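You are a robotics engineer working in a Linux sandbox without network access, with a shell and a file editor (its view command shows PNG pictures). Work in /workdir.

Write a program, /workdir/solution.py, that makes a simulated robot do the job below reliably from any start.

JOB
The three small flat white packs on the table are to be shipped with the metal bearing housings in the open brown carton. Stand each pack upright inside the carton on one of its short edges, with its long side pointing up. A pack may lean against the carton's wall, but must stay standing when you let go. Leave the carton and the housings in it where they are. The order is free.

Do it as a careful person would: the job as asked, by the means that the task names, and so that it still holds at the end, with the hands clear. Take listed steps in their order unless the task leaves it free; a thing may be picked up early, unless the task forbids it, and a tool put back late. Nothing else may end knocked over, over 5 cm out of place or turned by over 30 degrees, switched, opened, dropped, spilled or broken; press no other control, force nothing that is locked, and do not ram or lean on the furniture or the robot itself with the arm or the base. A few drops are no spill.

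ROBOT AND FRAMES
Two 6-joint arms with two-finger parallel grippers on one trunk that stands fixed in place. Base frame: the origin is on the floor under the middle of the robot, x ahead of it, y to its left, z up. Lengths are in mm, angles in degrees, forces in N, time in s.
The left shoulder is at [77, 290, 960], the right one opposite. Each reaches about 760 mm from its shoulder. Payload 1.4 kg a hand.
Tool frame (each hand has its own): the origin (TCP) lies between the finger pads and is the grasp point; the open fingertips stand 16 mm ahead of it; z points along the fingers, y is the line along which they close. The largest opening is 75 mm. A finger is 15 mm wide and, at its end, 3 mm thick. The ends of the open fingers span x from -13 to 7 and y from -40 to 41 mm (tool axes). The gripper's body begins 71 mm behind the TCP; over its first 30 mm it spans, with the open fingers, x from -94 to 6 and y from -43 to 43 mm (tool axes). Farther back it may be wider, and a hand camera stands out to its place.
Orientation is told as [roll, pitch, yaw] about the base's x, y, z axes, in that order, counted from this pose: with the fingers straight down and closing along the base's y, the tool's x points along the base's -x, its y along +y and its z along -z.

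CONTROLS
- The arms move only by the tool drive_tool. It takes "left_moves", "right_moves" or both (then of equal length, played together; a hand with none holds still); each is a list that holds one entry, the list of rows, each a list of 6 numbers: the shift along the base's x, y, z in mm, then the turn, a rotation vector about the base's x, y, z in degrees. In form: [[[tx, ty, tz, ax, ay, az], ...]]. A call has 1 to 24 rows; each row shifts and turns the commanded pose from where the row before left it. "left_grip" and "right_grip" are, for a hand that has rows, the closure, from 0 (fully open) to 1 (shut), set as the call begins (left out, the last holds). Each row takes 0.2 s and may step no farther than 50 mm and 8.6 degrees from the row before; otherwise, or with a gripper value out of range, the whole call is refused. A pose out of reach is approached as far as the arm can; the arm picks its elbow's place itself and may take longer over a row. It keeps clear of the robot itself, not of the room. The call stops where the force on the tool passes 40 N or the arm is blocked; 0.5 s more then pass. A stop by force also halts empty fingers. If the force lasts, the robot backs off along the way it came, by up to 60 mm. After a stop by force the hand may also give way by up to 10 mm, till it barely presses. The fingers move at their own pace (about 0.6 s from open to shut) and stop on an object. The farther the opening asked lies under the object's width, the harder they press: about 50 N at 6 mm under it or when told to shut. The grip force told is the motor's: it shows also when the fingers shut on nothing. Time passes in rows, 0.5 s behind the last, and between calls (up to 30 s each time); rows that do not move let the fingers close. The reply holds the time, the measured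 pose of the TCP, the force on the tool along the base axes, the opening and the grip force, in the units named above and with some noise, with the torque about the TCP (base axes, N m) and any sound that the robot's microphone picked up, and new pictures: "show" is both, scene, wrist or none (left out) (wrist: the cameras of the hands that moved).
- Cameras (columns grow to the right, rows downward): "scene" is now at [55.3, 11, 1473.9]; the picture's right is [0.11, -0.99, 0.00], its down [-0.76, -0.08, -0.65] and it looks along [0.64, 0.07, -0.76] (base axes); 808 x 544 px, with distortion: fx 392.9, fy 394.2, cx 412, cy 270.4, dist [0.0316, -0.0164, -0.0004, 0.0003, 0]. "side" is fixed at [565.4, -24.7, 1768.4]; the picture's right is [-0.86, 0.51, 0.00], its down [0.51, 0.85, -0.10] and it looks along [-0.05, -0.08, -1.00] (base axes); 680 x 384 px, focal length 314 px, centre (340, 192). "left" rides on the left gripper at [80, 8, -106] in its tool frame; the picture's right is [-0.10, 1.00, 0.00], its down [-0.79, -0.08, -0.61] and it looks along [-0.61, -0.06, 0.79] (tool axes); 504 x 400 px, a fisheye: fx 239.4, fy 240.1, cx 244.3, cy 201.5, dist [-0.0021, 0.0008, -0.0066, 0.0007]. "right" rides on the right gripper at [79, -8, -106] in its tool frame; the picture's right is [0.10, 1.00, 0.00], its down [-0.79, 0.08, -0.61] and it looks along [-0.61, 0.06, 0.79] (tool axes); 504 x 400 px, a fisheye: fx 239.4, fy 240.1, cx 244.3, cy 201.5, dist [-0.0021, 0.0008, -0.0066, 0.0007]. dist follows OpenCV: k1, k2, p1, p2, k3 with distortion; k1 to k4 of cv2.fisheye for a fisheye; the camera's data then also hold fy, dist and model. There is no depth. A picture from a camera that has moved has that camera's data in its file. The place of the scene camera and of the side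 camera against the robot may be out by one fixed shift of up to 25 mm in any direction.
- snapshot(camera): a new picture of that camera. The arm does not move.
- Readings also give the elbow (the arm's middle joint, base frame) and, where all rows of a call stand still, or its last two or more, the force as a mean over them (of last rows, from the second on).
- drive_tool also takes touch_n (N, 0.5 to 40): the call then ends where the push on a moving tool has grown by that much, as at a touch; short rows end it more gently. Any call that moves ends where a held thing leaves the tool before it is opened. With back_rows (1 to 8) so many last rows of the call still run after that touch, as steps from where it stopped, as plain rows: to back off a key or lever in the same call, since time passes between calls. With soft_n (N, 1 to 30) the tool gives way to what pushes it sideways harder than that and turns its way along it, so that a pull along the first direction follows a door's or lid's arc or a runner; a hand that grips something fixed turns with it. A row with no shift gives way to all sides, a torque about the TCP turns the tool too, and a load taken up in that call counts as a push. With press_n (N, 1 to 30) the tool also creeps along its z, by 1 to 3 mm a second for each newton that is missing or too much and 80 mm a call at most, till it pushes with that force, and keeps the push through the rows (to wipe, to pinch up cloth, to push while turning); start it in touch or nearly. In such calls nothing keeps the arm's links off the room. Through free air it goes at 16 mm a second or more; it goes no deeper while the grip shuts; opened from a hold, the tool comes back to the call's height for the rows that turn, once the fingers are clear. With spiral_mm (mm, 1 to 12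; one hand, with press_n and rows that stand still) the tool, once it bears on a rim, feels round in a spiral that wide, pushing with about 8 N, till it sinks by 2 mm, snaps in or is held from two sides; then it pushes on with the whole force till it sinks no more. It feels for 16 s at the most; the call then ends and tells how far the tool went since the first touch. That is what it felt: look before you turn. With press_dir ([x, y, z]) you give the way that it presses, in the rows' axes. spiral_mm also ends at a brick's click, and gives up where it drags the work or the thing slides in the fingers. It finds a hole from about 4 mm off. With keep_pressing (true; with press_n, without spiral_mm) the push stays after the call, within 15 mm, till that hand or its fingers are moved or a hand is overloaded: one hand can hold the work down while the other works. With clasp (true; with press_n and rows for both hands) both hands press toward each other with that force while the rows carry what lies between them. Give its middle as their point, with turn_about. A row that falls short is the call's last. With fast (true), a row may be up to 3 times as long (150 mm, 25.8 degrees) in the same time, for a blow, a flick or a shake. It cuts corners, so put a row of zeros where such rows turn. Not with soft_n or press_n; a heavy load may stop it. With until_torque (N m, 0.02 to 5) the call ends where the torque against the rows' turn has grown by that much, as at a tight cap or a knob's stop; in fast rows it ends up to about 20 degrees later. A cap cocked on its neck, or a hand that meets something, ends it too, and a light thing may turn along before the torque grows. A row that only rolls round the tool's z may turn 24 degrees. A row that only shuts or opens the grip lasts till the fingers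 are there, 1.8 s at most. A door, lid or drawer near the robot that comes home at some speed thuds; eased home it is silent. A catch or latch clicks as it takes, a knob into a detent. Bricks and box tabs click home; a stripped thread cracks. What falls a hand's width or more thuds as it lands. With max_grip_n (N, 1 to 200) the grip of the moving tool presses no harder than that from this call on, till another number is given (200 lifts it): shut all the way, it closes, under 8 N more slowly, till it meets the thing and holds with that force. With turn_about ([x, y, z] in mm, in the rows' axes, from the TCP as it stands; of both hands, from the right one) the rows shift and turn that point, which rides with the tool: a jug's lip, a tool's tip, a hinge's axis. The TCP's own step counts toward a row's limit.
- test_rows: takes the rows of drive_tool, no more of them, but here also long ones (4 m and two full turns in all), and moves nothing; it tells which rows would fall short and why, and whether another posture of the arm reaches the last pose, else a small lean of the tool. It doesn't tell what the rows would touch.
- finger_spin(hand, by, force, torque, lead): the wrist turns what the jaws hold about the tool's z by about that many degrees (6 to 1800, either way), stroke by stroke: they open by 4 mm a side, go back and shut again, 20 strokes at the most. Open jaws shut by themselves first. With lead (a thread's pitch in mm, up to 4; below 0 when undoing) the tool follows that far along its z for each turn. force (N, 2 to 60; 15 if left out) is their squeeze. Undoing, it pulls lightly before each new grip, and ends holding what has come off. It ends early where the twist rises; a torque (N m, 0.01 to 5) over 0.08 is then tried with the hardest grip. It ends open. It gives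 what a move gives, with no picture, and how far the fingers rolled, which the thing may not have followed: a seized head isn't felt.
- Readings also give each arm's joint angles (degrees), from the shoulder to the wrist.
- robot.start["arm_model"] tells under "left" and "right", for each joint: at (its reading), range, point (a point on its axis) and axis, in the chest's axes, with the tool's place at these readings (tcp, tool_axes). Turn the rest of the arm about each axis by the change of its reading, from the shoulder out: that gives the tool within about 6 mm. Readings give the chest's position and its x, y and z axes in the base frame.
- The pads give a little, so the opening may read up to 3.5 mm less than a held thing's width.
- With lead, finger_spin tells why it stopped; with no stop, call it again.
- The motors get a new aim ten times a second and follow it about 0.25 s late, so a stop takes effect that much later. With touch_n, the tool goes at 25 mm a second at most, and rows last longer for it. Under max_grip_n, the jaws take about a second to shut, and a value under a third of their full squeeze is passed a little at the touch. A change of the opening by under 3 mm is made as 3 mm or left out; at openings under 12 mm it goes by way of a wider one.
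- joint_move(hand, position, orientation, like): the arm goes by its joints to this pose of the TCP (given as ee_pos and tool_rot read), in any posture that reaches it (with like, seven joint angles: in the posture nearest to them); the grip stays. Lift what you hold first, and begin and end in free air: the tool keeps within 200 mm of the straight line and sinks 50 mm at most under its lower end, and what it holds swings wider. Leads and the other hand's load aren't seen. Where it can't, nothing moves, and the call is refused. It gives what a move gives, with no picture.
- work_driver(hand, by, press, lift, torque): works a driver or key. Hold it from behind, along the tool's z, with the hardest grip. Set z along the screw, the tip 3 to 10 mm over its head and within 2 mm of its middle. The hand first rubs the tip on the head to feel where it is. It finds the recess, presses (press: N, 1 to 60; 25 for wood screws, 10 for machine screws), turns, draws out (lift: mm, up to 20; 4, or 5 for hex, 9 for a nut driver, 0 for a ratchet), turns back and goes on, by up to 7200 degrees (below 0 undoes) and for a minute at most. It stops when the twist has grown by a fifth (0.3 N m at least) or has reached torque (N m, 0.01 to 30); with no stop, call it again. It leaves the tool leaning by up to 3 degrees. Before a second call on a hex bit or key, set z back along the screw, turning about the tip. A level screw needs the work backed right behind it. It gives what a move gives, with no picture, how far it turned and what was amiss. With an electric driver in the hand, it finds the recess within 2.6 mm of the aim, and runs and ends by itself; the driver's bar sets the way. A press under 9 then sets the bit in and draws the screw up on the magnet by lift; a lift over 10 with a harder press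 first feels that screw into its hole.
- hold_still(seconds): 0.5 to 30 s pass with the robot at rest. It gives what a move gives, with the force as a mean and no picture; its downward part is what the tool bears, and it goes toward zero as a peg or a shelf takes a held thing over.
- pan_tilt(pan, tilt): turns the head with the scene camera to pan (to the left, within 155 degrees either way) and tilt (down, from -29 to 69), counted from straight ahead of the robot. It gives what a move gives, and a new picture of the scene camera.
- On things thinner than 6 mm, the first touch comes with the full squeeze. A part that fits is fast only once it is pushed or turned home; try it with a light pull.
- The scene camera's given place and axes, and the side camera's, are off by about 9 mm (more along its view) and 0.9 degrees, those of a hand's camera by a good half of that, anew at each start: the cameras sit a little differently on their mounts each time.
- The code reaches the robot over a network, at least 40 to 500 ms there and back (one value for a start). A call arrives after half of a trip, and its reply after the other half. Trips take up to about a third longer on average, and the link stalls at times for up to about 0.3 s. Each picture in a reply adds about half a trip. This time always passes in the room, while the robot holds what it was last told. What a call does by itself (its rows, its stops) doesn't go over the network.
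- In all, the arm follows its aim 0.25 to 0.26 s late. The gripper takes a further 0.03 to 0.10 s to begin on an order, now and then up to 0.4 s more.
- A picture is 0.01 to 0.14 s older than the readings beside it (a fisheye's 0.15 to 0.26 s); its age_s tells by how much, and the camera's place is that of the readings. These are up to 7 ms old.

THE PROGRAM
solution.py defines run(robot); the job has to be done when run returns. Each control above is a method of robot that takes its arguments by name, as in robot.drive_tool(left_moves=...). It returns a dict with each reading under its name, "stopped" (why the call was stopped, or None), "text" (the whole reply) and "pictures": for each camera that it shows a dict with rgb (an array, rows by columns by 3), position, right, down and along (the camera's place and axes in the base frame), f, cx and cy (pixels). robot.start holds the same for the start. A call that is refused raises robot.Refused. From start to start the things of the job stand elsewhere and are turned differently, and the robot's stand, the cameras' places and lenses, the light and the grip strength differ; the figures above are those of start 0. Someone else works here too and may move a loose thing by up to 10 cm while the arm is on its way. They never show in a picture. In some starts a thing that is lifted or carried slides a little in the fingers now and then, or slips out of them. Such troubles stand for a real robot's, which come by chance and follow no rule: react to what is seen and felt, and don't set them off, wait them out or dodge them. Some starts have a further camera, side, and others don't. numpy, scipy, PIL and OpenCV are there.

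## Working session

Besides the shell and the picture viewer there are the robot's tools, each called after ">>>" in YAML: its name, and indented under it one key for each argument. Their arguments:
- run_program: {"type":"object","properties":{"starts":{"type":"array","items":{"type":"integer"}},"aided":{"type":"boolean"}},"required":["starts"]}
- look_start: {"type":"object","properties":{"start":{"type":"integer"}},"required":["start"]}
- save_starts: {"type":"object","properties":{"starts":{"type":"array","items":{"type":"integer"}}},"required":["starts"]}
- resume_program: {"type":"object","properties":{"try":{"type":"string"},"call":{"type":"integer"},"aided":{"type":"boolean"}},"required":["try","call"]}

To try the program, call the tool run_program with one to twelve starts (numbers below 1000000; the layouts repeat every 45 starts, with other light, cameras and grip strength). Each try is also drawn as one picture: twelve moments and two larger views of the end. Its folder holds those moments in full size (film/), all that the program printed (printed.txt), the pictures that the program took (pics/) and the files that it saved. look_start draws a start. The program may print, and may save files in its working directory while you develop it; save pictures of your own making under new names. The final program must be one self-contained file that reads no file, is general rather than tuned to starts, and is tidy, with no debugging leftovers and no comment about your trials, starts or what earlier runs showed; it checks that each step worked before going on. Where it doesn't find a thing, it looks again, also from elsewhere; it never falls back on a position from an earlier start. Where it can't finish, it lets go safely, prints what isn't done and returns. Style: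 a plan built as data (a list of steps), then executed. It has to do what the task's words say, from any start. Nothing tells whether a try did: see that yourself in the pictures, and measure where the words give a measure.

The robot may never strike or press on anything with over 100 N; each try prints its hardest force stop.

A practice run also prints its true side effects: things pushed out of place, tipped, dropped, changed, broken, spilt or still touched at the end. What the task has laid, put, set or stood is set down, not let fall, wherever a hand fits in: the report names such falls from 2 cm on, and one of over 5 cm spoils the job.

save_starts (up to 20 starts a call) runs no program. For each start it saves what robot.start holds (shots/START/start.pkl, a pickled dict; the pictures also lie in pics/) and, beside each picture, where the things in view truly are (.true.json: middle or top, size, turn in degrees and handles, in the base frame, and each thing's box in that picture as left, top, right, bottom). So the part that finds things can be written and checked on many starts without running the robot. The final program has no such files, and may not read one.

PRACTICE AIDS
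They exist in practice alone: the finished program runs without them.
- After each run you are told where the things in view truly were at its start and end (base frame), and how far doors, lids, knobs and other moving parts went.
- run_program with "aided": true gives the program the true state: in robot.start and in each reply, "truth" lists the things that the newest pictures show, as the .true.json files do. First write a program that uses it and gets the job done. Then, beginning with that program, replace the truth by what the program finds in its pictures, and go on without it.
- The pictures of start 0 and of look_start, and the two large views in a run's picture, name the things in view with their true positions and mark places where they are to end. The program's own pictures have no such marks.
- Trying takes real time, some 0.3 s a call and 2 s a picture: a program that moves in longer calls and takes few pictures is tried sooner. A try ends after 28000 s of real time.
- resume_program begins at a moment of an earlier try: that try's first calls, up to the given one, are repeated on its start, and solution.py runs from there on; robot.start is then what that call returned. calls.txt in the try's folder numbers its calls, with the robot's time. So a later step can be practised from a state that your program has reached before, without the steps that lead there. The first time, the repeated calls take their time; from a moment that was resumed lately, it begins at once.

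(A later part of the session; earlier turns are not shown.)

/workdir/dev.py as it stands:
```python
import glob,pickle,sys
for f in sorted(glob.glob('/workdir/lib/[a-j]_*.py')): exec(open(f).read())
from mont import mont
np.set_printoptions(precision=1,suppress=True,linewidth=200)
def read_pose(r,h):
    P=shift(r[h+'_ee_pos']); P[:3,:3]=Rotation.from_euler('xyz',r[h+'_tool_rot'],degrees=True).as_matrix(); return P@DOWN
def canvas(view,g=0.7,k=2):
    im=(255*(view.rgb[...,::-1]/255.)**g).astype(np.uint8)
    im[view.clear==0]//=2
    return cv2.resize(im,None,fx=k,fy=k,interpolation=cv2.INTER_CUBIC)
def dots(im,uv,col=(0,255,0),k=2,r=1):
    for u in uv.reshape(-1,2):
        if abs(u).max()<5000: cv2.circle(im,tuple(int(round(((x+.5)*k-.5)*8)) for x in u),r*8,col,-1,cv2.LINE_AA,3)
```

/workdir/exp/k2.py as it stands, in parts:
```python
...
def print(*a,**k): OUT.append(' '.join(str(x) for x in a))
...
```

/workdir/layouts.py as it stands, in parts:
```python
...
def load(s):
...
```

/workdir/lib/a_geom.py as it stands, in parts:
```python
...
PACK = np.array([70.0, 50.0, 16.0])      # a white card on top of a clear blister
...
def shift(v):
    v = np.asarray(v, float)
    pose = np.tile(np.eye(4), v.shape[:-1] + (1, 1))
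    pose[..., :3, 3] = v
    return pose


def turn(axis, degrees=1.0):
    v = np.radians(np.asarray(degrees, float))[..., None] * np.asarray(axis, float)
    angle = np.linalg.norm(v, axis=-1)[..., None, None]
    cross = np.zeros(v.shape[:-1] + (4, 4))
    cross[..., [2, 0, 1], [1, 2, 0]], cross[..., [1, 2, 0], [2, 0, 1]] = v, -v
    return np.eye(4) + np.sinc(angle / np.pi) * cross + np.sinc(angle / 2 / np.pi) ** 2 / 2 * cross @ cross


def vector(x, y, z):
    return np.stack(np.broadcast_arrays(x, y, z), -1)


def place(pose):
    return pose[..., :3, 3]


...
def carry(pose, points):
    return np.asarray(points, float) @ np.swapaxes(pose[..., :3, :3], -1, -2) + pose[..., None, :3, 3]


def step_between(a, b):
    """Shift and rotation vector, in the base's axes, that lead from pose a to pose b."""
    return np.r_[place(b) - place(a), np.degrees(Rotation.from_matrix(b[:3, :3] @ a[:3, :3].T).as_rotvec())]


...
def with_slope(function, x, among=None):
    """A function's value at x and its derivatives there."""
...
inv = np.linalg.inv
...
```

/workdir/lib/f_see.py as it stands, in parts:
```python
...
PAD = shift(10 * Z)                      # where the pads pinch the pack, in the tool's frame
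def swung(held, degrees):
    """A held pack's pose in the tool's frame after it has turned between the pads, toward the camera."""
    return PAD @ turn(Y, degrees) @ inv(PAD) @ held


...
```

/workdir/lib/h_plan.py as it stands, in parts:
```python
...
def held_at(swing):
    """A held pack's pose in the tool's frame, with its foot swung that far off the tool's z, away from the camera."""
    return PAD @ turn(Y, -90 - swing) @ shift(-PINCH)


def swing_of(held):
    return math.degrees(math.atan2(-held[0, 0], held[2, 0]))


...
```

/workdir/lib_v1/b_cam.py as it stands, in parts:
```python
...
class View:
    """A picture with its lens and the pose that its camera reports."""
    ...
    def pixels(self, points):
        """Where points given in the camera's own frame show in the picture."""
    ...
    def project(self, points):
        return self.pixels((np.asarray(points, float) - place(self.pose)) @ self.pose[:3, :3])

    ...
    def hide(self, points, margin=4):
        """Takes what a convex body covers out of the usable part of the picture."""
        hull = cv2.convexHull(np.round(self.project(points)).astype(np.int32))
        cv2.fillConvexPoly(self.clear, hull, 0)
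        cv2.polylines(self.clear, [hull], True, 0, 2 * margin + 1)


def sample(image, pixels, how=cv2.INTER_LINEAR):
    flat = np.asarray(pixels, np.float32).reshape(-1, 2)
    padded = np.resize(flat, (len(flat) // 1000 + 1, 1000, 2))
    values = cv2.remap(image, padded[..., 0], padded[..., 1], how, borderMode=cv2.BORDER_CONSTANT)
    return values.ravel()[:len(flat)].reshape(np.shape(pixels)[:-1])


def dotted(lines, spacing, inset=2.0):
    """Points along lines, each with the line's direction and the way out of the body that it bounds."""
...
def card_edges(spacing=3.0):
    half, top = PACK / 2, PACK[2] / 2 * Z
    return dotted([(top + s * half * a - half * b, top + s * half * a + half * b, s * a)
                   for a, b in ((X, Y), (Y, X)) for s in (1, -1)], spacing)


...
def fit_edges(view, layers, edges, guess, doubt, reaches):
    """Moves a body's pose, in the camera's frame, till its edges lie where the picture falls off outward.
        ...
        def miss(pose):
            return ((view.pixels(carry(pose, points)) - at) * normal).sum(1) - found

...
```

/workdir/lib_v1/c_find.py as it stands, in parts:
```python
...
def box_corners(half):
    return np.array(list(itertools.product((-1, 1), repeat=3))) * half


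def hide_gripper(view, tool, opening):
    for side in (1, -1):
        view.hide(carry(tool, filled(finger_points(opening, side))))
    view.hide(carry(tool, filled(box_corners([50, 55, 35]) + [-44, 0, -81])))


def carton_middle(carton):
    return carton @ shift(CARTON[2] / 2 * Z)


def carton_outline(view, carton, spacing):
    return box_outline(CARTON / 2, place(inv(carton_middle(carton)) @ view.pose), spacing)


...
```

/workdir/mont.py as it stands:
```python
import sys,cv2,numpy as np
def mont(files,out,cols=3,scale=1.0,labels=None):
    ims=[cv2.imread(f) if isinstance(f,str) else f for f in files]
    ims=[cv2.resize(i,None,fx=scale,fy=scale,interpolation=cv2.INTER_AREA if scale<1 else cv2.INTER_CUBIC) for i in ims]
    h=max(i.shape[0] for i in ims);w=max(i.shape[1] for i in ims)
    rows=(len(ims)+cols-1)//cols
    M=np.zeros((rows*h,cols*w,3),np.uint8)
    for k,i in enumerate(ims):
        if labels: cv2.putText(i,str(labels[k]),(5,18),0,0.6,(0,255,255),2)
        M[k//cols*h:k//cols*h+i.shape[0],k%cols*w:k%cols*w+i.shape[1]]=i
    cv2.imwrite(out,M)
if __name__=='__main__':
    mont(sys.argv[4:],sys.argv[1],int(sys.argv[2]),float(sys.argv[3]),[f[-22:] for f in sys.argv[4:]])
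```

>>> run_program:
  starts: [17,2,9,24]
  aided: true

```text
start 17: the program ran to its end; ended at 327 s after 201 calls; force stops 0; side effects: none; picture: runs/019_start17/film.png
truly, at the start (base frame, mm): blister pack middle [437.0, -239.0, 758.0], turned 174.0 degrees; housing carton top [358.0, -24.0, 753.0], turned 17.0 degrees; blister pack middle [479.0, 175.0, 758.0], turned -16.0 degrees; blister pack middle [375.0, 136.0, 758.0], turned 23.0 degrees; bearing in the bearing housing middle [347.0, 1.0, 776.0], slid to 0.0 (shut 0.0, open 7.0); bearing in the bearing housing middle [289.0, -16.0, 776.0], slid to 0.0 (shut 0.0, open 7.0); open carton middle [358.0, -24.0, 806.0], turned 17.0 degrees; bearing in the bearing housing middle [410.0, 24.0, 776.0], slid to 0.0 (shut 0.0, open 7.0); bearing housing middle [347.0, 1.0, 763.0], turned 17.0 degrees; bearing housing middle [289.0, -16.0, 763.0], turned 17.0 degrees; bearing housing middle [410.0, 24.0, 763.0], turned 16.0 degrees; roll of hazard tape middle [273.0, 325.0, 774.0], turned -90.0 degrees; bearing in the bearing housing middle [369.0, -49.0, 776.0], slid to 0.0 (shut 0.0, open 7.0); bearing in the bearing housing middle [299.0, -68.0, 776.0], slid to 0.0 (shut 0.0, open 7.0); bearing housing middle [369.0, -49.0, 763.0], turned 17.0 degrees; bearing in the bearing housing middle [427.0, -33.0, 776.0], slid to 0.0 (shut 0.0, open 7.0)
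truly, at the end (base frame, mm): blister pack middle [422.0, -67.0, 788.0], turned 129.0 degrees; housing carton top [358.0, -24.0, 753.0], turned 17.0 degrees; blister pack middle [300.0, 8.0, 788.0], turned 107.0 degrees; blister pack middle [352.0, -87.0, 788.0], turned -51.0 degrees; roll of hazard tape middle [273.0, 325.0, 774.0], turned -90.0 degrees; bearing in the bearing housing middle [300.0, -68.0, 776.0], slid to 0.0 (shut 0.0, open 7.0); bearing housing middle [300.0, -68.0, 763.0], turned 15.0 degrees
truly, parts that move: bearing in the bearing housing slides from 0 (shut) to 7 (open) mm: 0 at the start, 0 to 0 on the way, 0 at the end
trouble: the left hand does not see the carton where it was
trouble: the right hand does not see the carton where it was
done ['[ 49. -60.  38.] 90', '[-46.  48.  38.] 115', '[-24. -58.  38.] 90']

start 2: the program ran to its end; ended at 395 s after 230 calls; force stops 0; side effects: none; picture: runs/019_start2/film.png
truly, at the start (base frame, mm): blister pack middle [508.0, -241.0, 758.0], turned 80.0 degrees; housing carton top [484.0, -72.0, 753.0], turned 162.0 degrees; blister pack middle [597.0, 124.0, 758.0], turned 39.0 degrees; blister pack middle [452.0, 163.0, 758.0], turned -130.0 degrees; bearing in the bearing housing middle [433.0, -26.0, 776.0], slid to 0.0 (shut 0.0, open 7.0); bearing housing middle [433.0, -26.0, 763.0], turned 163.0 degrees; bearing in the bearing housing middle [414.0, -81.0, 776.0], slid to 0.0 (shut 0.0, open 7.0); bearing housing middle [414.0, -81.0, 763.0], turned 161.0 degrees; bearing in the bearing housing middle [490.0, -45.0, 776.0], slid to 0.0 (shut 0.0, open 7.0); open carton middle [484.0, -72.0, 806.0], turned 162.0 degrees; roll of hazard tape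 middle [448.0, 325.0, 774.0], turned -90.0 degrees; bearing housing middle [490.0, -45.0, 763.0], turned 162.0 degrees; bearing in the bearing housing middle [479.0, -99.0, 776.0], slid to 0.0 (shut 0.0, open 7.0); bearing housing middle [479.0, -99.0, 763.0], turned 162.0 degrees; bearing in the bearing housing middle [557.0, -70.0, 776.0], slid to 0.0 (shut 0.0, open 7.0); bearing housing middle [557.0, -70.0, 763.0], turned 160.0 degrees
truly, at the end (base frame, mm): blister pack middle [523.0, -145.0, 788.0], turned -2.0 degrees; housing carton top [484.0, -72.0, 753.0], turned 162.0 degrees; blister pack middle [469.0, -5.0, 788.0], turned -2.0 degrees; blister pack middle [391.0, -32.0, 788.0], turned 178.0 degrees; roll of hazard tape middle [448.0, 325.0, 774.0], turned -90.0 degrees
truly, parts that move: bearing in the bearing housing slides from 0 (shut) to 7 (open) mm: 0 at the start, 0 to 0 on the way, 0 at the end; servo press left start button slides from 0 (shut) to 5 (open) mm: -0 at the start, -0 to -0 on the way, -0 at the end
trouble: the right hand does not see the carton where it was
trouble: the left hand does not see the pack where it was
trouble: the left hand does not see the carton where it was
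done ['[ 60. -57.  38.] 90', '[-35.  59.  38.] 90', '[-101.    9.   38.] 90']

start 9: the program ran to its end; ended at 294 s after 196 calls; force stops 0; side effects: none; picture: runs/019_start9/film.png
truly, at the start (base frame, mm): blister pack middle [434.0, -185.0, 758.0], turned -161.0 degrees; housing carton top [500.0, 22.0, 753.0], turned 101.0 degrees; blister pack middle [646.0, 175.0, 758.0], turned -66.0 degrees; blister pack middle [492.0, 270.0, 758.0], turned -177.0 degrees; roll of hazard tape middle [484.0, 375.0, 774.0], turned -90.0 degrees; bearing in the bearing housing middle [457.0, 78.0, 776.0], slid to 0.0 (shut 0.0, open 7.0); bearing housing middle [457.0, 78.0, 763.0], turned 100.0 degrees; bearing in the bearing housing middle [515.0, 89.0, 776.0], slid to 0.0 (shut 0.0, open 7.0); bearing housing middle [515.0, 89.0, 763.0], turned 103.0 degrees; open carton middle [500.0, 22.0, 806.0], turned 101.0 degrees; bearing in the bearing housing middle [474.0, 13.0, 776.0], slid to 0.0 (shut 0.0, open 7.0); bearing in the bearing housing middle [526.0, 30.0, 776.0], slid to 0.0 (shut 0.0, open 7.0); bearing housing middle [474.0, 13.0, 763.0], turned 102.0 degrees; bearing housing middle [526.0, 30.0, 763.0], turned 101.0 degrees; bearing in the bearing housing middle [486.0, -46.0, 776.0], slid to 0.0 (shut 0.0, open 7.0); bearing housing middle [486.0, -46.0, 763.0], turned 101.0 degrees
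truly, at the end (base frame, mm): blister pack middle [447.0, -11.0, 788.0], turned 171.0 degrees; housing carton top [500.0, 22.0, 753.0], turned 101.0 degrees; blister pack middle [498.0, 123.0, 788.0], turned -9.0 degrees; blister pack middle [431.0, 58.0, 788.0], turned 171.0 degrees; roll of hazard tape middle [484.0, 375.0, 774.0], turned -90.0 degrees
truly, parts that move: bearing in the bearing housing slides from 0 (shut) to 7 (open) mm: 0 at the start, 0 to 0 on the way, 0 at the end; servo press left start button slides from 0 (shut) to 5 (open) mm: -0 at the start, -0 to -0 on the way, -0 at the end
trouble: the left hand does not see the carton where it was
trouble: the left hand does not see the carton where it was
trouble: the right hand does not see the carton where it was
done ['[ 22. -58.  38.] 90', '[-49. -61.  38.] 90', '[-100.   17.   38.] 90']

start 24: the program ran to its end; ended at 298 s after 206 calls; force stops 0; side effects: none; picture: runs/019_start24/film.png
truly, at the start (base frame, mm): blister pack middle [486.0, -212.0, 758.0], turned -93.0 degrees; housing carton top [502.0, -38.0, 753.0], turned -26.0 degrees; blister pack middle [648.0, 214.0, 758.0], turned -40.0 degrees; blister pack middle [466.0, 270.0, 758.0], turned 13.0 degrees; roll of hazard tape middle [472.0, 375.0, 774.0], turned -90.0 degrees; bearing in the bearing housing middle [457.0, 14.0, 776.0], slid to 0.0 (shut 0.0, open 7.0); bearing housing middle [457.0, 14.0, 763.0], turned -26.0 degrees; bearing in the bearing housing middle [429.0, -30.0, 776.0], slid to 0.0 (shut 0.0, open 7.0); bearing housing middle [429.0, -30.0, 763.0], turned -28.0 degrees; bearing in the bearing housing middle [511.0, -12.0, 776.0], slid to 0.0 (shut 0.0, open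 7.0); bearing housing middle [511.0, -12.0, 763.0], turned -26.0 degrees; open carton middle [502.0, -38.0, 806.0], turned -26.0 degrees; bearing in the bearing housing middle [493.0, -64.0, 776.0], slid to 0.0 (shut 0.0, open 7.0); bearing housing middle [493.0, -64.0, 763.0], turned -26.0 degrees; bearing in the bearing housing middle [573.0, -39.0, 776.0], slid to 0.0 (shut 0.0, open 7.0); bearing housing middle [573.0, -39.0, 763.0], turned -27.0 degrees
truly, at the end (base frame, mm): blister pack middle [435.0, -70.0, 788.0], turned 89.0 degrees; housing carton top [502.0, -38.0, 753.0], turned -26.0 degrees; blister pack middle [483.0, 29.0, 789.0], turned 62.0 degrees; blister pack middle [562.0, 1.0, 788.0], turned -91.0 degrees; roll of hazard tape middle [472.0, 375.0, 774.0], turned -90.0 degrees
truly, parts that move: bearing in the bearing housing slides from 0 (shut) to 7 (open) mm: 0 at the start, 0 to 0 on the way, 0 at the end
trouble: the left hand does not see the carton where it was
trouble: the left hand cannot get the pack down to the carton's floor
done ['[-46. -58.  38.] 90', '[-46.  52.  39.] 105', '[37. 61. 38.] 90']
```

```bash
cd /workdir && cut -c1-200 runs/019_start17/log.txt | sed -n 14,125p | grep -v 'pack 1.00'
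```

```text
#17 t30.2 survey the table
    travel #18 n0 off [-2.3 -1.   3.9] F [ 2.7 -1.2  1.1] w 75.0
  [7] carton 0.80  [351.6 -28.8  15.6]
#19 t34.2 grip the pack with the left hand left 0
   plan_grip cost=0.0 end=180.0 tilt=44.0 lean=0.0
  tips True [-3.3 -0.4  7.8 -0.4  0.  -0. ]
   plan_grip cost=1.0 end=180.0 tilt=36.0 lean=0.0
   plan_grip cost=0.0 end=180.0 tilt=44.0 lean=0.0
   plan_grip cost=0.0 end=180.0 tilt=44.0 lean=0.0
#36 t59.7 turn the pack upright left -11
   plan_pivot cost=0.5 wall=3.0 along=0.0 tip=0.0 tilt=-8.0 extra=0.0
  [13] carton 0.84  [350.3 -29.7  15.8] swing 45.5 pinch [-24.    0.    4.6] est(c) [  3.1 127.2 115.2] true-est [-1.2 -1.2 -8.2] tilt 57 (was 45; 0.98:38 0.62:55 0.95:34)
  [14] carton 0.69  [350.2 -29.6  15.8] swing -6.9 pinch [-27.9  -0.3   8.8] est(c) [ -1.  106.3 162.5] true-est [-1.2 -4.2 -4.5] tilt 85 (was -13; 0.90:-7 0.93:-7 0.88:-7)
   plan_pivot cost=0.5 wall=3.0 along=0.0 tip=0.0 tilt=8.0 extra=0.0
  [15] carton 0.73  [350.3 -30.1  15.8] swing -6.6 pinch [-27.6  -0.5   9.4] est(c) [  0.9 111.5 127.4] true-est [-0.4 -3.9 -5.4] tilt 89 (was -7; 0.93:-7 0.93:-6 0.91:-7)
    pivot #64 n3 off [-3.8  2.  -1.5] F [ 1.1  0.1 -2.4] w 49.5
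  [16] carton 0.71  [350.4 -30.   15.8] swing -11.5 pinch [-28.7  -0.2   9.2] est(c) [ -4.9 102.5 165.5] true-est [-0.7 -4.5 -3.5] tilt 89 (was -13; 0.92:-12 0.92:-11 0.70:-25)
#66 t99.9 stand the pack in the carton left cost=0.3 wall=3.0 along=-48.0 tip=0.0 lean=0.0 sway=11.0 drop=0.0 arch=0.0 slope=0.0 inward=28.0 hand=left
  [17] carton 0.00  [350.4 -30.   15.8] swing -10.3 pinch [-32.9  -0.2   9.5] est(c) [-49.8  29.  156.3] true-est [-0.8 -3.  -8.3] tilt 101
  [17] carton 0.00 (20,) [350.4 -30.   15.8] swing -10.3 pinch [-32.9  -0.2   9.5] est(c) [-49.8  29.  156.3] true-est [-0.8 -3.  -8.3] tilt 101 (was -12; 0.92:-10 0.92:-10 0.92:-11)
trouble: the left hand does not see the carton where it was
#68 t104.2 survey the table
  [18] carton 0.97 (110,) [353.8 -33.2  16.2] swing -10.3 pinch [-32.9  -0.2   9.5] est(c) [ 17.8  91.1 251.8] true-est [-0.3 -6.5 -1.8] tilt 52
  [19] carton 0.72 (25,) [353.8 -32.5  15.8] swing -10.3 pinch [-32.9  -0.2   9.5] est(c) [-111.9   -3.2  223.9] true-est [ 3.2 -3.3  0.1] tilt 75
#73 t113.5 turn the pack upright left -15
   plan_pivot cost=0.5 wall=3.0 along=0.0 tip=0.0 tilt=16.0 extra=0.0
    travel #74 n0 off [-3.8 -1.2  0. ] F [0.3 0.8 1.8] w 49.5
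  [20] carton 0.71  [352.1 -32.7  15.7] swing -10.3 pinch [-32.9  -0.5   9.5] est(c) [ -2.1 111.1 126.8] true-est [-0.9 -4.5 -3.8] tilt 85 (was -10; 0.92:-10 0.92:-10 0.64:-24)
    pivot #82 n3 off [-2.1  3.1 -1.3] F [-3.6  3.7 -1.5] w 49.5
  [21] carton 0.73  [352.5 -32.4  15.7] swing -16.9 pinch [-33.6  -0.2   8.9] est(c) [ -6.6 101.9 164. ] true-est [-1.3 -4.3 -3. ] tilt 90 (was -17; 0.89:-17 0.89:-17 0.61:-30)
#84 t132.7 stand the pack in the carton left cost=0.3 wall=3.0 along=-48.0 tip=0.0 lean=4.0 sway=11.0 drop=0.0 arch=0.0 slope=0.0 inward=28.0 hand=left
  [22] carton 0.81  [354.2 -34.2  15.2] swing -16.9 pinch [-34.   -0.4   8.8] est(c) [-52.   25.3 157. ] true-est [-0.5 -1.9 -3. ] tilt 104 (was -17; 0.89:-17 0.89:-17 0.70:-31)
    lower #90 n3 off [-1.5  1.3 -1.5] F [-2.4  1.4 -1. ] w 49.5
  [23] carton 0.76  [354.2 -34.8  15.3] swing -16.9 pinch [-34.   -0.4   8.8] est(c) [-47.8  52.5  85.4] true-est [ 0.7 -1.5 -3.4] tilt 104
    lower #94 n2 off [ 0.2 -0.7 -0.9] F [ 0.5 -2.5 -1.9] w 49.5
    lower #95 n0 off [-0.  -0.6  1.3] F [ 0.1 -0.9  2.1] w 49.5
    lower #98 n2 off [-0.5 -0.  -0.3] F [ 0.7 -0.5 -3.3] w 49.5
    lower #101 n2 off [ 1.7 -3.2  4.4] F [-2.3  2.5  3.6] w 49.5
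#103 t159.6 check that the pack stands left
  [24] carton 0.88  [354.6 -34.7  15.2] est(c) [-48.  57.  38.] true-est [ 1.9 -9.4  0. ] tilt 115
#107 t166.5 grip the pack with the right hand right 1
   plan_grip cost=0.0 end=180.0 tilt=44.0 lean=0.0
  tips True [ 3.3 -4.   3.3 -0.1  0.1  0.3]
   plan_grip cost=0.0 end=180.0 tilt=44.0 lean=0.0
  [27] pack 0.99 [ 426.2 -250.1  172.6] est(c) [  11.  -227.3    8. ] true-est [ 1.7 -1.4  0. ] tilt 0
#122 t190.3 turn the pack upright right -11
   plan_pivot cost=1.1 wall=1.0 along=0.0 tip=0.0 tilt=-24.0 extra=0.0
  [28] carton 0.00  [355.5 -33.8  15.4] swing 46.0 pinch [-26.5   0.    3. ] est(c) [  -0.3 -121.6  121.8] true-est [ 1.8 -0.2 -0.8] tilt 67
  [28] carton 0.00 (20,) [355.5 -33.8  15.4] swing 46.0 pinch [-26.5   0.    3. ] est(c) [  -0.3 -121.6  121.8] true-est [ 1.8 -0.2 -0.8] tilt 67 (was 46; 1.00:47 1.00:47 0.82:31)
trouble: the right hand does not see the carton where it was
#125 t198.0 survey the table
  [29] carton 0.97 (110,) [354.4 -31.5  15.6] swing 46.0 pinch [-26.5   0.    3. ] est(c) [ 18.4 -90.3 201.2] true-est [ 0.  -0.  -3.2] tilt 11
  [30] carton 0.80 (25,) [355.3 -31.9  15.4] swing 46.0 pinch [-26.5   0.    3. ] est(c) [-99.5  74.4 198. ] true-est [ 1.1  0.7 -5. ] tilt 12
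#129 t207.9 turn the pack upright right -11
   plan_pivot cost=2.1 wall=1.0 along=48.0 tip=-12.0 tilt=-8.0 extra=0.0
  [31] carton 0.96  [355.3 -33.   15.3] swing 46.0 pinch [-26.5   0.    3. ] est(c) [ -48.4 -123.8  114.4] true-est [ 0.6 -1.7 -3.4] tilt 59 (was 46; 0.97:40 0.30:56 0.95:35)
  [32] carton 0.91  [355.2 -32.9  15.3] swing -8.8 pinch [-26.8   0.3   6.5] est(c) [ -61.  -101.9  164.4] true-est [-0.7  2.6 -1.4] tilt 85 (was -13; 0.88:-9 0.88:-9 0.77:-23)
#138 t225.4 stand the pack in the carton right cost=0.3 wall=1.0 along=-48.0 tip=0.0 lean=0.0 sway=11.0 drop=0.0 arch=0.0 slope=0.0 inward=28.0 hand=right
  [33] carton 0.86  [355.2 -33.   15.3] swing -6.5 pinch [-29.6   0.1   7.2] est(c) [ 48.1 -26.5 159.4] true-est [-0.3  1.4 -2.4] tilt 96 (was -9; 0.88:-7 0.88:-6 0.75:-19)
    lower #143 n2 off [ 1.4 -0.2  0.6] F [7.8 7.5 0.2] w 49.8
  [34] carton 0.91  [355.6 -32.2  15.2] swing -6.5 pinch [-29.6   0.1   7.2] est(c) [ 49.5 -54.5  86.8] true-est [-1.   1.  -0.8] tilt 96
    lower #146 n1 off [-0.7  0.6 -1.1] F [-4.4 -2.3 -0.6] w 49.8
    lower #148 n1 off [ 0.1  0.9 -0.7] F [ 5.5  6.3 -0.3] w 49.8
    lower #149 n0 off [ 0.3 -0.3  1. ] F [-4.6 -3.6  0.1] w 49.8
    lower #152 n2 off [ 0.5 -0.2  1.3] F [-2.6 -1.8  1.3] w 49.8
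#154 t249.9 check that the pack stands right
  [35] carton 0.78  [354.9 -32.8  15.3] est(c) [ 48. -57.  38.] true-est [ 0.6 -2.8  0. ] tilt 90
#159 t259.2 grip the pack with the right hand right 2
   plan_grip cost=6.0 end=0.0 tilt=28.0 lean=-4.0
   plan_grip cost=6.0 end=0.0 tilt=28.0 lean=-4.0
#171 t278.1 turn the pack upright right -11
   plan_pivot cost=4.2 wall=1.0 along=72.0 tip=0.0 tilt=-8.0 extra=0.0
  [39] carton 0.98  [354.4 -32.8  15.3] swing 62.2 pinch [-26.9   0.    2.5] est(c) [ -69.2 -130.5  107.6] true-est [-1.6  1.5 -1.6] tilt 36 (was 62; 0.94:63 0.94:63 0.59:57)
  [40] carton 0.98  [354.4 -32.6  15.2] swing -24.5 pinch [-29.4  -0.2   3.3] est(c) [ -73.4 -107.3  167.9] true-est [ 0.3  8.3 -1.9] tilt 87 (was -13; 0.68:-11 0.68:-11 0.74:-24)
#179 t292.4 stand the pack in the carton right cost=0.3 wall=1.0 along=24.0 tip=0.0 lean=0.0 sway=11.0 drop=0.0 arch=0.0 slope=0.0 inward=28.0 hand=right
  [41] carton 0.89  [354.6 -32.6  15.3] swing -24.1 pinch [-29.1  -0.3   3.8] est(c) [-23.8 -17.4 156.9] true-est [ 0.7  6.7 -3.9] tilt 100 (was -24; 0.77:-24 0.70:-11 0.77:-25)
    lower #182 n0 off [ 1.5 -0.4 -0.4] F [-0.4  1.1  1. ] w 49.5
  [42] carton 0.96  [354.6 -32.4  15.3] swing -24.1 pinch [-29.1  -0.3   3.8] est(c) [-21.3 -45.1  83. ] true-est [-0.5  7.9 -4. ] tilt 98
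    lower #186 n2 off [0.8 0.1 1.3] F [ 2.2  3.7 -0.4] w 49.5
    lower #188 n1 off [-0.5  0.  -1.3] F [-2.2 -0.7 -0.7] w 49.5
    lower #189 n0 off [-0.2 -0.6  0.2] F [-2.4 -3.1  0. ] w 49.5
    lower #192 n2 off [0.4 1.4 3.4] F [-1.2 -1.5  6.3] w 49.5
#194 t314.2 check that the pack stands right
  [43] carton 0.89  [354.3 -32.7  15.2] est(c) [-24. -57.  38.] true-est [-0.2 -1.5  0. ] tilt 90
#198 t320.9 survey the table
  [44] carton 0.80  [354.5 -32.8  15.2]
done ['[ 49. -60.  38.] 90', '[-46.  48.  38.] 115', '[-24. -58.  38.] 90']
```

```bash
cd /workdir && grep -B1 'does not see the carton' runs/019_*/log.txt | grep -o 'runs.*\[[0-9]*\] carton' ; cat > t19.py <<'E'
from dev import *
ims=[]
for arg in sys.argv[1:]:
    r,i=arg.split(':'); l=pickle.load(open(glob.glob(f'runs/{r}')[0]+'/log.pkl','rb'))[int(i)]; v=View(l['pic']); v.pose=l['cam']
    if 'tool' in l: hide_gripper(v,l['tool'],l['opening'])
    if l.get('held') is not None: v.hide(carry(l['tool']@l['held'],box_corners(PACK/2)))
    e=carton_outline(v,l['carton'],5.0); g=inv(v.pose)@carton_middle(l['carton'])
    f=fit_edges(v,v.carton_layers,e,g,np.diag(np.square([2]*3+[.5]*3)),(6,4,3))
    m=f.miss(f.pose); im=canvas(v,0.6); px=v.pixels(carry(f.pose,e[0])); vis=sample(v.clear,px,cv2.INTER_NEAREST)>0
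    dots(im,px[m!=0],(0,255,0),r=2); dots(im,px[(m==0)&vis],(0,0,255),r=2); print(arg,round(f.share,2),vis.mean().round(2))
    ims.append(im[:660,100:900])
mont(ims,'v/a.png',3,0.55,sys.argv[1:])
E
```

```text
runs/019_start17/log.txt-  [17] carton
runs/019_start17/log.txt-  [28] carton
runs/019_start2/log.txt-  [11] carton
runs/019_start2/log.txt-  [42] carton
runs/019_start24/log.txt-  [11] carton
runs/019_start9/log.txt-  [15] carton
runs/019_start9/log.txt-  [18] carton
runs/019_start9/log.txt-  [29] carton
```

```bash
cd /workdir && python t19.py 019*t17:17 019*t17:28 019*t2:11 019*t2:42 019*t24:11 019*t9:15 019*t9:18 019*t9:29 019*t17:41
```

```text
019*t17:17 0.7 0.86
019*t17:28 0.5 0.15
019*t2:11 0.0 0.0
019*t2:42 0.28 0.09
019*t24:11 0.02 0.02
019*t9:15 0.25 0.07
019*t9:18 0.43 0.13
019*t9:29 0.02 0.01
019*t17:41 0.89 0.85
```

View /workdir/v/a.png

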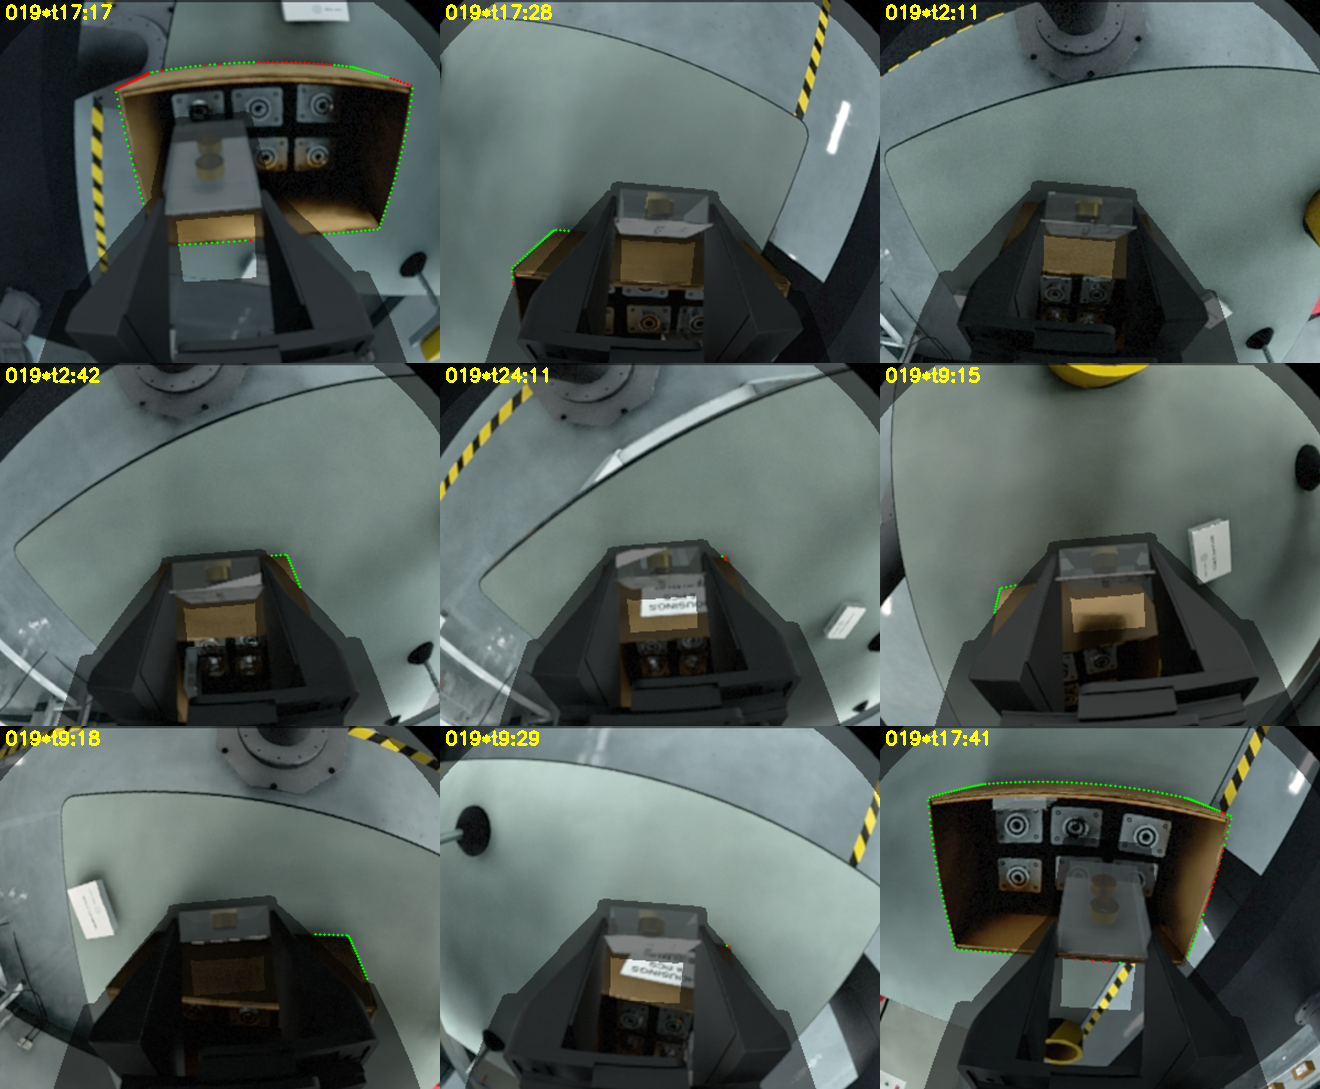

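```bash
cd /workdir && cat > t20.py <<'E'
from dev import *
def true_swing(l):
    P=l['tool']@l['held']; t=min([t for t in l['truth'] if t['name']=='blister pack'],key=lambda t:np.linalg.norm(t['centre']-place(P)))
    ds=np.arange(-40,40,.25); tl=np.degrees(np.arccos(np.clip((l['tool']@swung(l['held'],ds))[:,2,2],-1,1)))
    return swing_of(swung(l['held'],ds[abs(tl-t['tilt']).argmin()]))
def cases(pat):
    for r in sorted(glob.glob(pat)):
        for i,l in enumerate(pickle.load(open(r+'/log.pkl','rb'))):
            if 'h' in l['tag'].split() and l.get('held') is not None and l['truth']: yield r[5:],i,l
if __name__=='__main__':
    ims=[];names=[]
    for r,i,l in cases(sys.argv[1]):
        if swing_of(l['held'])>25: continue
        v=View(l['pic']); v.pose=l['cam']; im=canvas(v,0.6,3)
        ts=true_swing(l); h=swung(l['held'],swing_of(l['held'])-ts)
        dots(im,v.project(carry(l['tool']@h,box_corners(PACK/2))),(0,0,255),k=3,r=2)
        ims.append(im[270:800,560:960]); names.append(f"{r[9:]}:{i} {swing_of(l['held']):.0f}/{ts:.0f}")
    print(len(ims)); k=list(range(0,len(ims),2))[:18]
    mont([ims[i] for i in k],'v/a.png',6,0.55,[names[i] for i in k]); print(names)
E
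python t20.py 'runs/019*'
```

```text
34
['17:14 -7/-8', '17:15 -7/-7', '17:16 -12/-12', '17:17 -10/-11', '17:20 -10/-11', '17:21 -17/-17', '17:22 -17/-18', '17:32 -9/-8', '17:33 -6/-6', '17:40 -24/-11', '17:41 -24/-10', '2:15 -24/-11', '2:16 -29/-12', '2:23 -27/-12', '2:24 -28/-12', '2:46 -26/-11', '2:47 -27/-12', '24:15 -5/-5', '24:16 -5/-5', '24:17 -9/-11', '24:18 -9/-11', '24:25 -25/-9', '24:26 -11/-10', '24:33 -9/-11', '24:34 -9/-11', '24:38 -7/-12', '24:39 -22/-23', '24:40 -20/-22', '9:22 -24/-10', '9:23 -23/-10', '9:33 -28/-13', '9:34 -12/-13', '9:41 -23/-9', '9:42 -24/-9']
```

View /workdir/v/a.png

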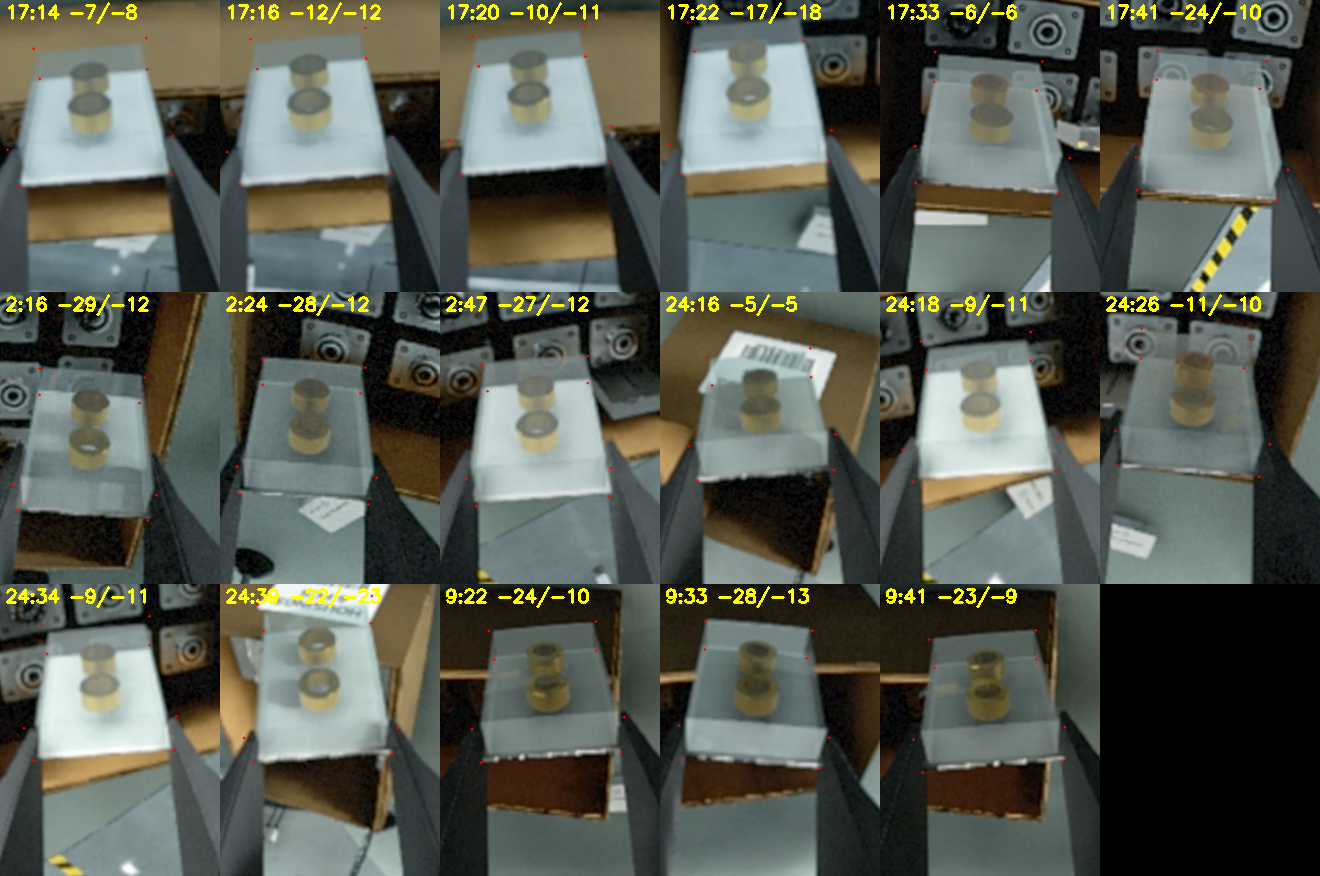

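```bash
cd /workdir && cat > t21.py <<'E'
from t20 import *
C=[]
for r,i,l in cases('runs/019*'):
    if swing_of(l['held'])>25: continue
    ts=true_swing(l)
    if abs(ts-swing_of(l['held']))>2.5: continue
    v=View(l['pic']); v.pose=l['cam']; soft=cv2.GaussianBlur(v.rgb,(0,0),0.7); yel=np.log(soft[...,:2].mean(2)+8)-np.log(soft[...,2]+8)
    C.append((v,yel,l['tool']@l['held']))
print(len(C))
ims=[]
for z in (4,0,-4):
    x,y=np.mgrid[-40:40:.25,-28:28:.25]; pts=vector(x,y,z)
    m=np.mean([(lambda a:a-np.median(a))(sample(yel,v.project(carry(P,pts)))) for v,yel,P in C],0)
    ims.append(cv2.cvtColor(np.clip(m*700+60,0,255).astype(np.uint8),cv2.COLOR_GRAY2BGR))
    print(z,[ (xx,round(float(m[int((xx+40)*4),100:124].mean()),2)) for xx in range(-32,36,4)])
    print([ (yy,round(float(m[110:140,int((yy+28)*4)].mean()),2)) for yy in range(-12,13,2)])
mont(ims,'v/a.png',3,1.0,['4','0','-4'])
E
python t21.py
```

```text
19
4 [(-32, -0.01), (-28, -0.01), (-24, -0.02), (-20, -0.01), (-16, 0.26), (-12, 0.57), (-8, 0.48), (-4, 0.32), (0, 0.29), (4, 0.31), (8, 0.31), (12, 0.38), (16, 0.41), (20, 0.35), (24, 0.27), (28, 0.21), (32, 0.18)]
[(-12, -0.01), (-10, -0.0), (-8, 0.14), (-6, 0.47), (-4, 0.55), (-2, 0.51), (0, 0.48), (2, 0.51), (4, 0.54), (6, 0.47), (8, 0.15), (10, 0.0), (12, -0.01)]
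0 [(-32, -0.02), (-28, -0.02), (-24, -0.01), (-20, 0.34), (-16, 0.58), (-12, 0.45), (-8, 0.27), (-4, 0.3), (0, 0.3), (4, 0.32), (8, 0.41), (12, 0.4), (16, 0.29), (20, 0.22), (24, 0.2), (28, 0.13), (32, 0.05)]
[(-12, -0.01), (-10, -0.01), (-8, 0.12), (-6, 0.38), (-4, 0.39), (-2, 0.34), (0, 0.3), (2, 0.33), (4, 0.38), (6, 0.39), (8, 0.13), (10, -0.0), (12, -0.01)]
-4 [(-32, -0.05), (-28, -0.02), (-24, 0.4), (-20, 0.55), (-16, 0.37), (-12, 0.23), (-8, 0.29), (-4, 0.27), (0, 0.34), (4, 0.41), (8, 0.32), (12, 0.2), (16, 0.18), (20, 0.15), (24, 0.04), (28, -0.0), (32, -0.01)]
[(-12, -0.03), (-10, -0.03), (-8, 0.02), (-6, 0.19), (-4, 0.26), (-2, 0.28), (0, 0.27), (2, 0.27), (4, 0.25), (6, 0.19), (8, 0.03), (10, -0.03), (12, -0.03)]
```

View /workdir/v/a.png

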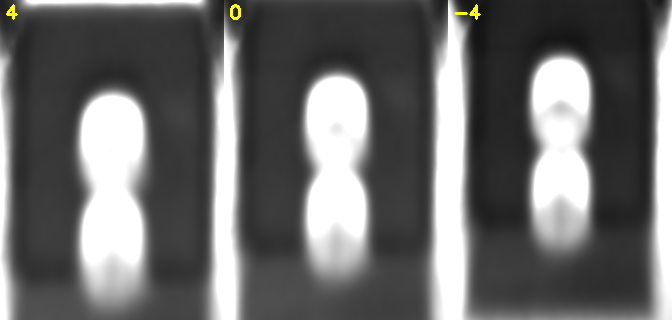

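```bash
cd /workdir && cat > t22.py <<'E'
from t20 import *
def inside_edges(eye,heel=True):
    a=np.radians(np.arange(-120,121,15)); out=[card_edges()]
    for end in (1,-1):
        radial=vector(end*np.cos(a),np.sin(a),0); centre=vector(13.5*end,0,np.where(radial@eye>0,0.5,-4.6))
        out.append(np.array([centre+7.5*radial,np.cross(Z,radial),-radial]))
    if heel: out.append(dotted([(np.array([35,-25,-8.]),np.array([35,25,-8.]),X)],3.0))
    return np.concatenate(out,1)
def see2(mount,view,held,heel,slide=3.0,swing=5.0):
    def seen(x): return inv(mount) @ shift(x[:3]) @ turn(x[3:] * [1, 0, 1]) @ swung(held, x[4])
    guess = seen(np.zeros(6))
    slope = with_slope(lambda x: step_between(guess, seen(x)), np.zeros(6))[1]
    doubt = slope @ np.diag(np.square([slide, 1.5, slide, 1.5, swing, 1.5])) @ slope.T
    fit = fit_edges(view, view.card_layers, inside_edges(place(inv(guess)),heel), guess, doubt, (10, 7, 5, 3, 3))
    return mount @ fit.pose, fit.share
if __name__=='__main__':
  for r,i,l in cases(sys.argv[1]):
    if swing_of(l['held'])>25: continue
    ts=true_swing(l); v=View(l['pic']); v.pose=l['cam']; hide_gripper(v,l['tool'],l['opening']); s=f'{r[9:]}:{i} {ts:.0f}'
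    for heel in (0,1):
        R=[see2(l['mount'],v,held_at(-13+d)@shift([2,0,-2]),heel) for d in (0,-10,10,-20,20)]
        b=max(R,key=lambda f:f[1]); wrong=max([f[1] for f in R if abs(swing_of(f[0])-ts)>6],default=0)
        s+=f' | err {swing_of(b[0])-ts:4.1f} {b[1]:.2f} wrong {wrong:.2f} {place(inv(b[0])@PAD)[::2]}'
    print(s)
E
python t22.py 'runs/019*'
```

```text
17:14 -8 | err  0.7 0.78 wrong 0.71 [-28.    8.9] | err -13.7 0.66 wrong 0.66 [-32.3   4.4]
17:15 -7 | err  0.3 0.86 wrong 0.73 [-27.9   9.4] | err  0.2 0.67 wrong 0.63 [-28.    9.2]
17:16 -12 | err  0.4 0.84 wrong 0.66 [-29.1   9. ] | err  0.6 0.71 wrong 0.59 [-29.1   9. ]
17:17 -11 | err -6.2 0.61 wrong 0.61 [-28.9   4.6] | err -5.0 0.59 wrong 0.37 [-28.2   5. ]
17:20 -11 | err  0.5 0.85 wrong 0.66 [-32.5  10. ] | err  0.5 0.69 wrong 0.50 [-32.7   9.7]
17:21 -17 | err  0.4 0.82 wrong 0.44 [-33.4   9.3] | err  0.3 0.70 wrong 0.37 [-33.6   8.9]
17:22 -18 | err -5.3 0.69 wrong 0.43 [-28.6   5.3] | err -5.4 0.68 wrong 0.47 [-28.9   4.7]
17:32 -8 | err  0.1 0.83 wrong 0.69 [-26.3   7.6] | err -0.1 0.68 wrong 0.59 [-26.6   7. ]
17:33 -6 | err -0.6 0.84 wrong 0.66 [-30.1   6.7] | err  0.4 0.74 wrong 0.61 [-29.5   7.2]
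17:40 -11 | err  0.5 0.70 wrong 0.61 [-27.1   6.5] | err  2.7 0.60 wrong 0.52 [-26.6   6.6]
17:41 -10 | err  0.5 0.67 wrong 0.63 [-26.2   7.5] | err -13.2 0.59 wrong 0.59 [-28.8   4.7]
2:15 -11 | err  1.4 0.73 wrong 0.69 [-21.    2.3] | err  3.8 0.68 wrong 0.58 [-20.8   2.8]
2:16 -12 | err -8.4 0.56 wrong 0.56 [-26.5   0.7] | err  8.3 0.55 wrong 0.55 [-26.1   2.9]
2:23 -12 | err -12.0 0.65 wrong 0.65 [-27.   3.] | err  2.9 0.60 wrong 0.56 [-25.2   5. ]
2:24 -12 | err -12.3 0.80 wrong 0.80 [-27.6   1.7] | err -12.3 0.72 wrong 0.72 [-27.5   1.9]
2:46 -11 | err  1.4 0.86 wrong 0.71 [-23.7   6.5] | err  1.4 0.72 wrong 0.60 [-23.7   6.4]
2:47 -12 | err  2.5 0.88 wrong 0.72 [-23.8   6.4] | err  2.5 0.76 wrong 0.70 [-24.    6.1]
24:15 -5 | err  0.2 0.88 wrong 0.69 [-25.4   6.4] | err  0.3 0.73 wrong 0.58 [-25.6   6.2]
24:16 -5 | err -22.9 0.60 wrong 0.60 [-28.3   3.2] | err -22.9 0.52 wrong 0.52 [-28.3   3.2]
24:17 -11 | err -6.1 0.71 wrong 0.71 [-26.9   5.9] | err -6.6 0.64 wrong 0.64 [-27.1   5.7]
24:18 -11 | err  2.0 0.92 wrong 0.75 [-24.1   8.7] | err  1.7 0.69 wrong 0.69 [-25.2   7.6]
24:25 -9 | err -0.6 0.65 wrong 0.59 [-20.9   4.7] | err -1.0 0.54 wrong 0.50 [-22.    3.2]
24:26 -10 | err  0.1 0.74 wrong 0.53 [-20.6   4.7] | err -0.1 0.64 wrong 0.50 [-21.2   4. ]
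24:33 -11 | err  1.2 0.91 wrong 0.66 [-28.1  10.6] | err  0.9 0.75 wrong 0.63 [-29.1   9.7]
24:34 -11 | err  1.9 0.93 wrong 0.72 [-28.2  10.8] | err  2.0 0.77 wrong 0.67 [-28.3  10.7]
24:38 -12 | err -23.5 0.52 wrong 0.52 [-30.6   7.4] | err -3.2 0.47 wrong 0.46 [-29.1   8.5]
24:39 -23 | err  0.9 0.83 wrong 0.62 [-29.8   9.5] | err  0.9 0.78 wrong 0.54 [-29.8   9.4]
24:40 -22 | err -5.6 0.60 wrong 0.26 [-31.    7.2] | err -8.9 0.64 wrong 0.64 [-29.    4.8]
9:22 -10 | err  0.2 0.66 wrong 0.61 [-26.9   8.2] | err  0.2 0.55 wrong 0.52 [-27.4   7.7]
9:23 -10 | err  0.8 0.69 wrong 0.64 [-26.8   8.6] | err  2.6 0.56 wrong 0.50 [-28.2   8.9]
9:33 -13 | err -0.9 0.73 wrong 0.72 [-27.1   8.9] | err -1.2 0.62 wrong 0.61 [-27.8   8. ]
9:34 -13 | err -1.5 0.76 wrong 0.56 [-29.7   9.3] | err -1.4 0.65 wrong 0.56 [-29.7   9.2]
9:41 -9 | err -0.4 0.66 wrong 0.59 [-26.    4.5] | err  1.8 0.59 wrong 0.50 [-25.5   4.9]
9:42 -9 | err  1.9 0.90 wrong 0.72 [-23.6   7.6] | err  1.7 0.73 wrong 0.62 [-24.2   7. ]
```

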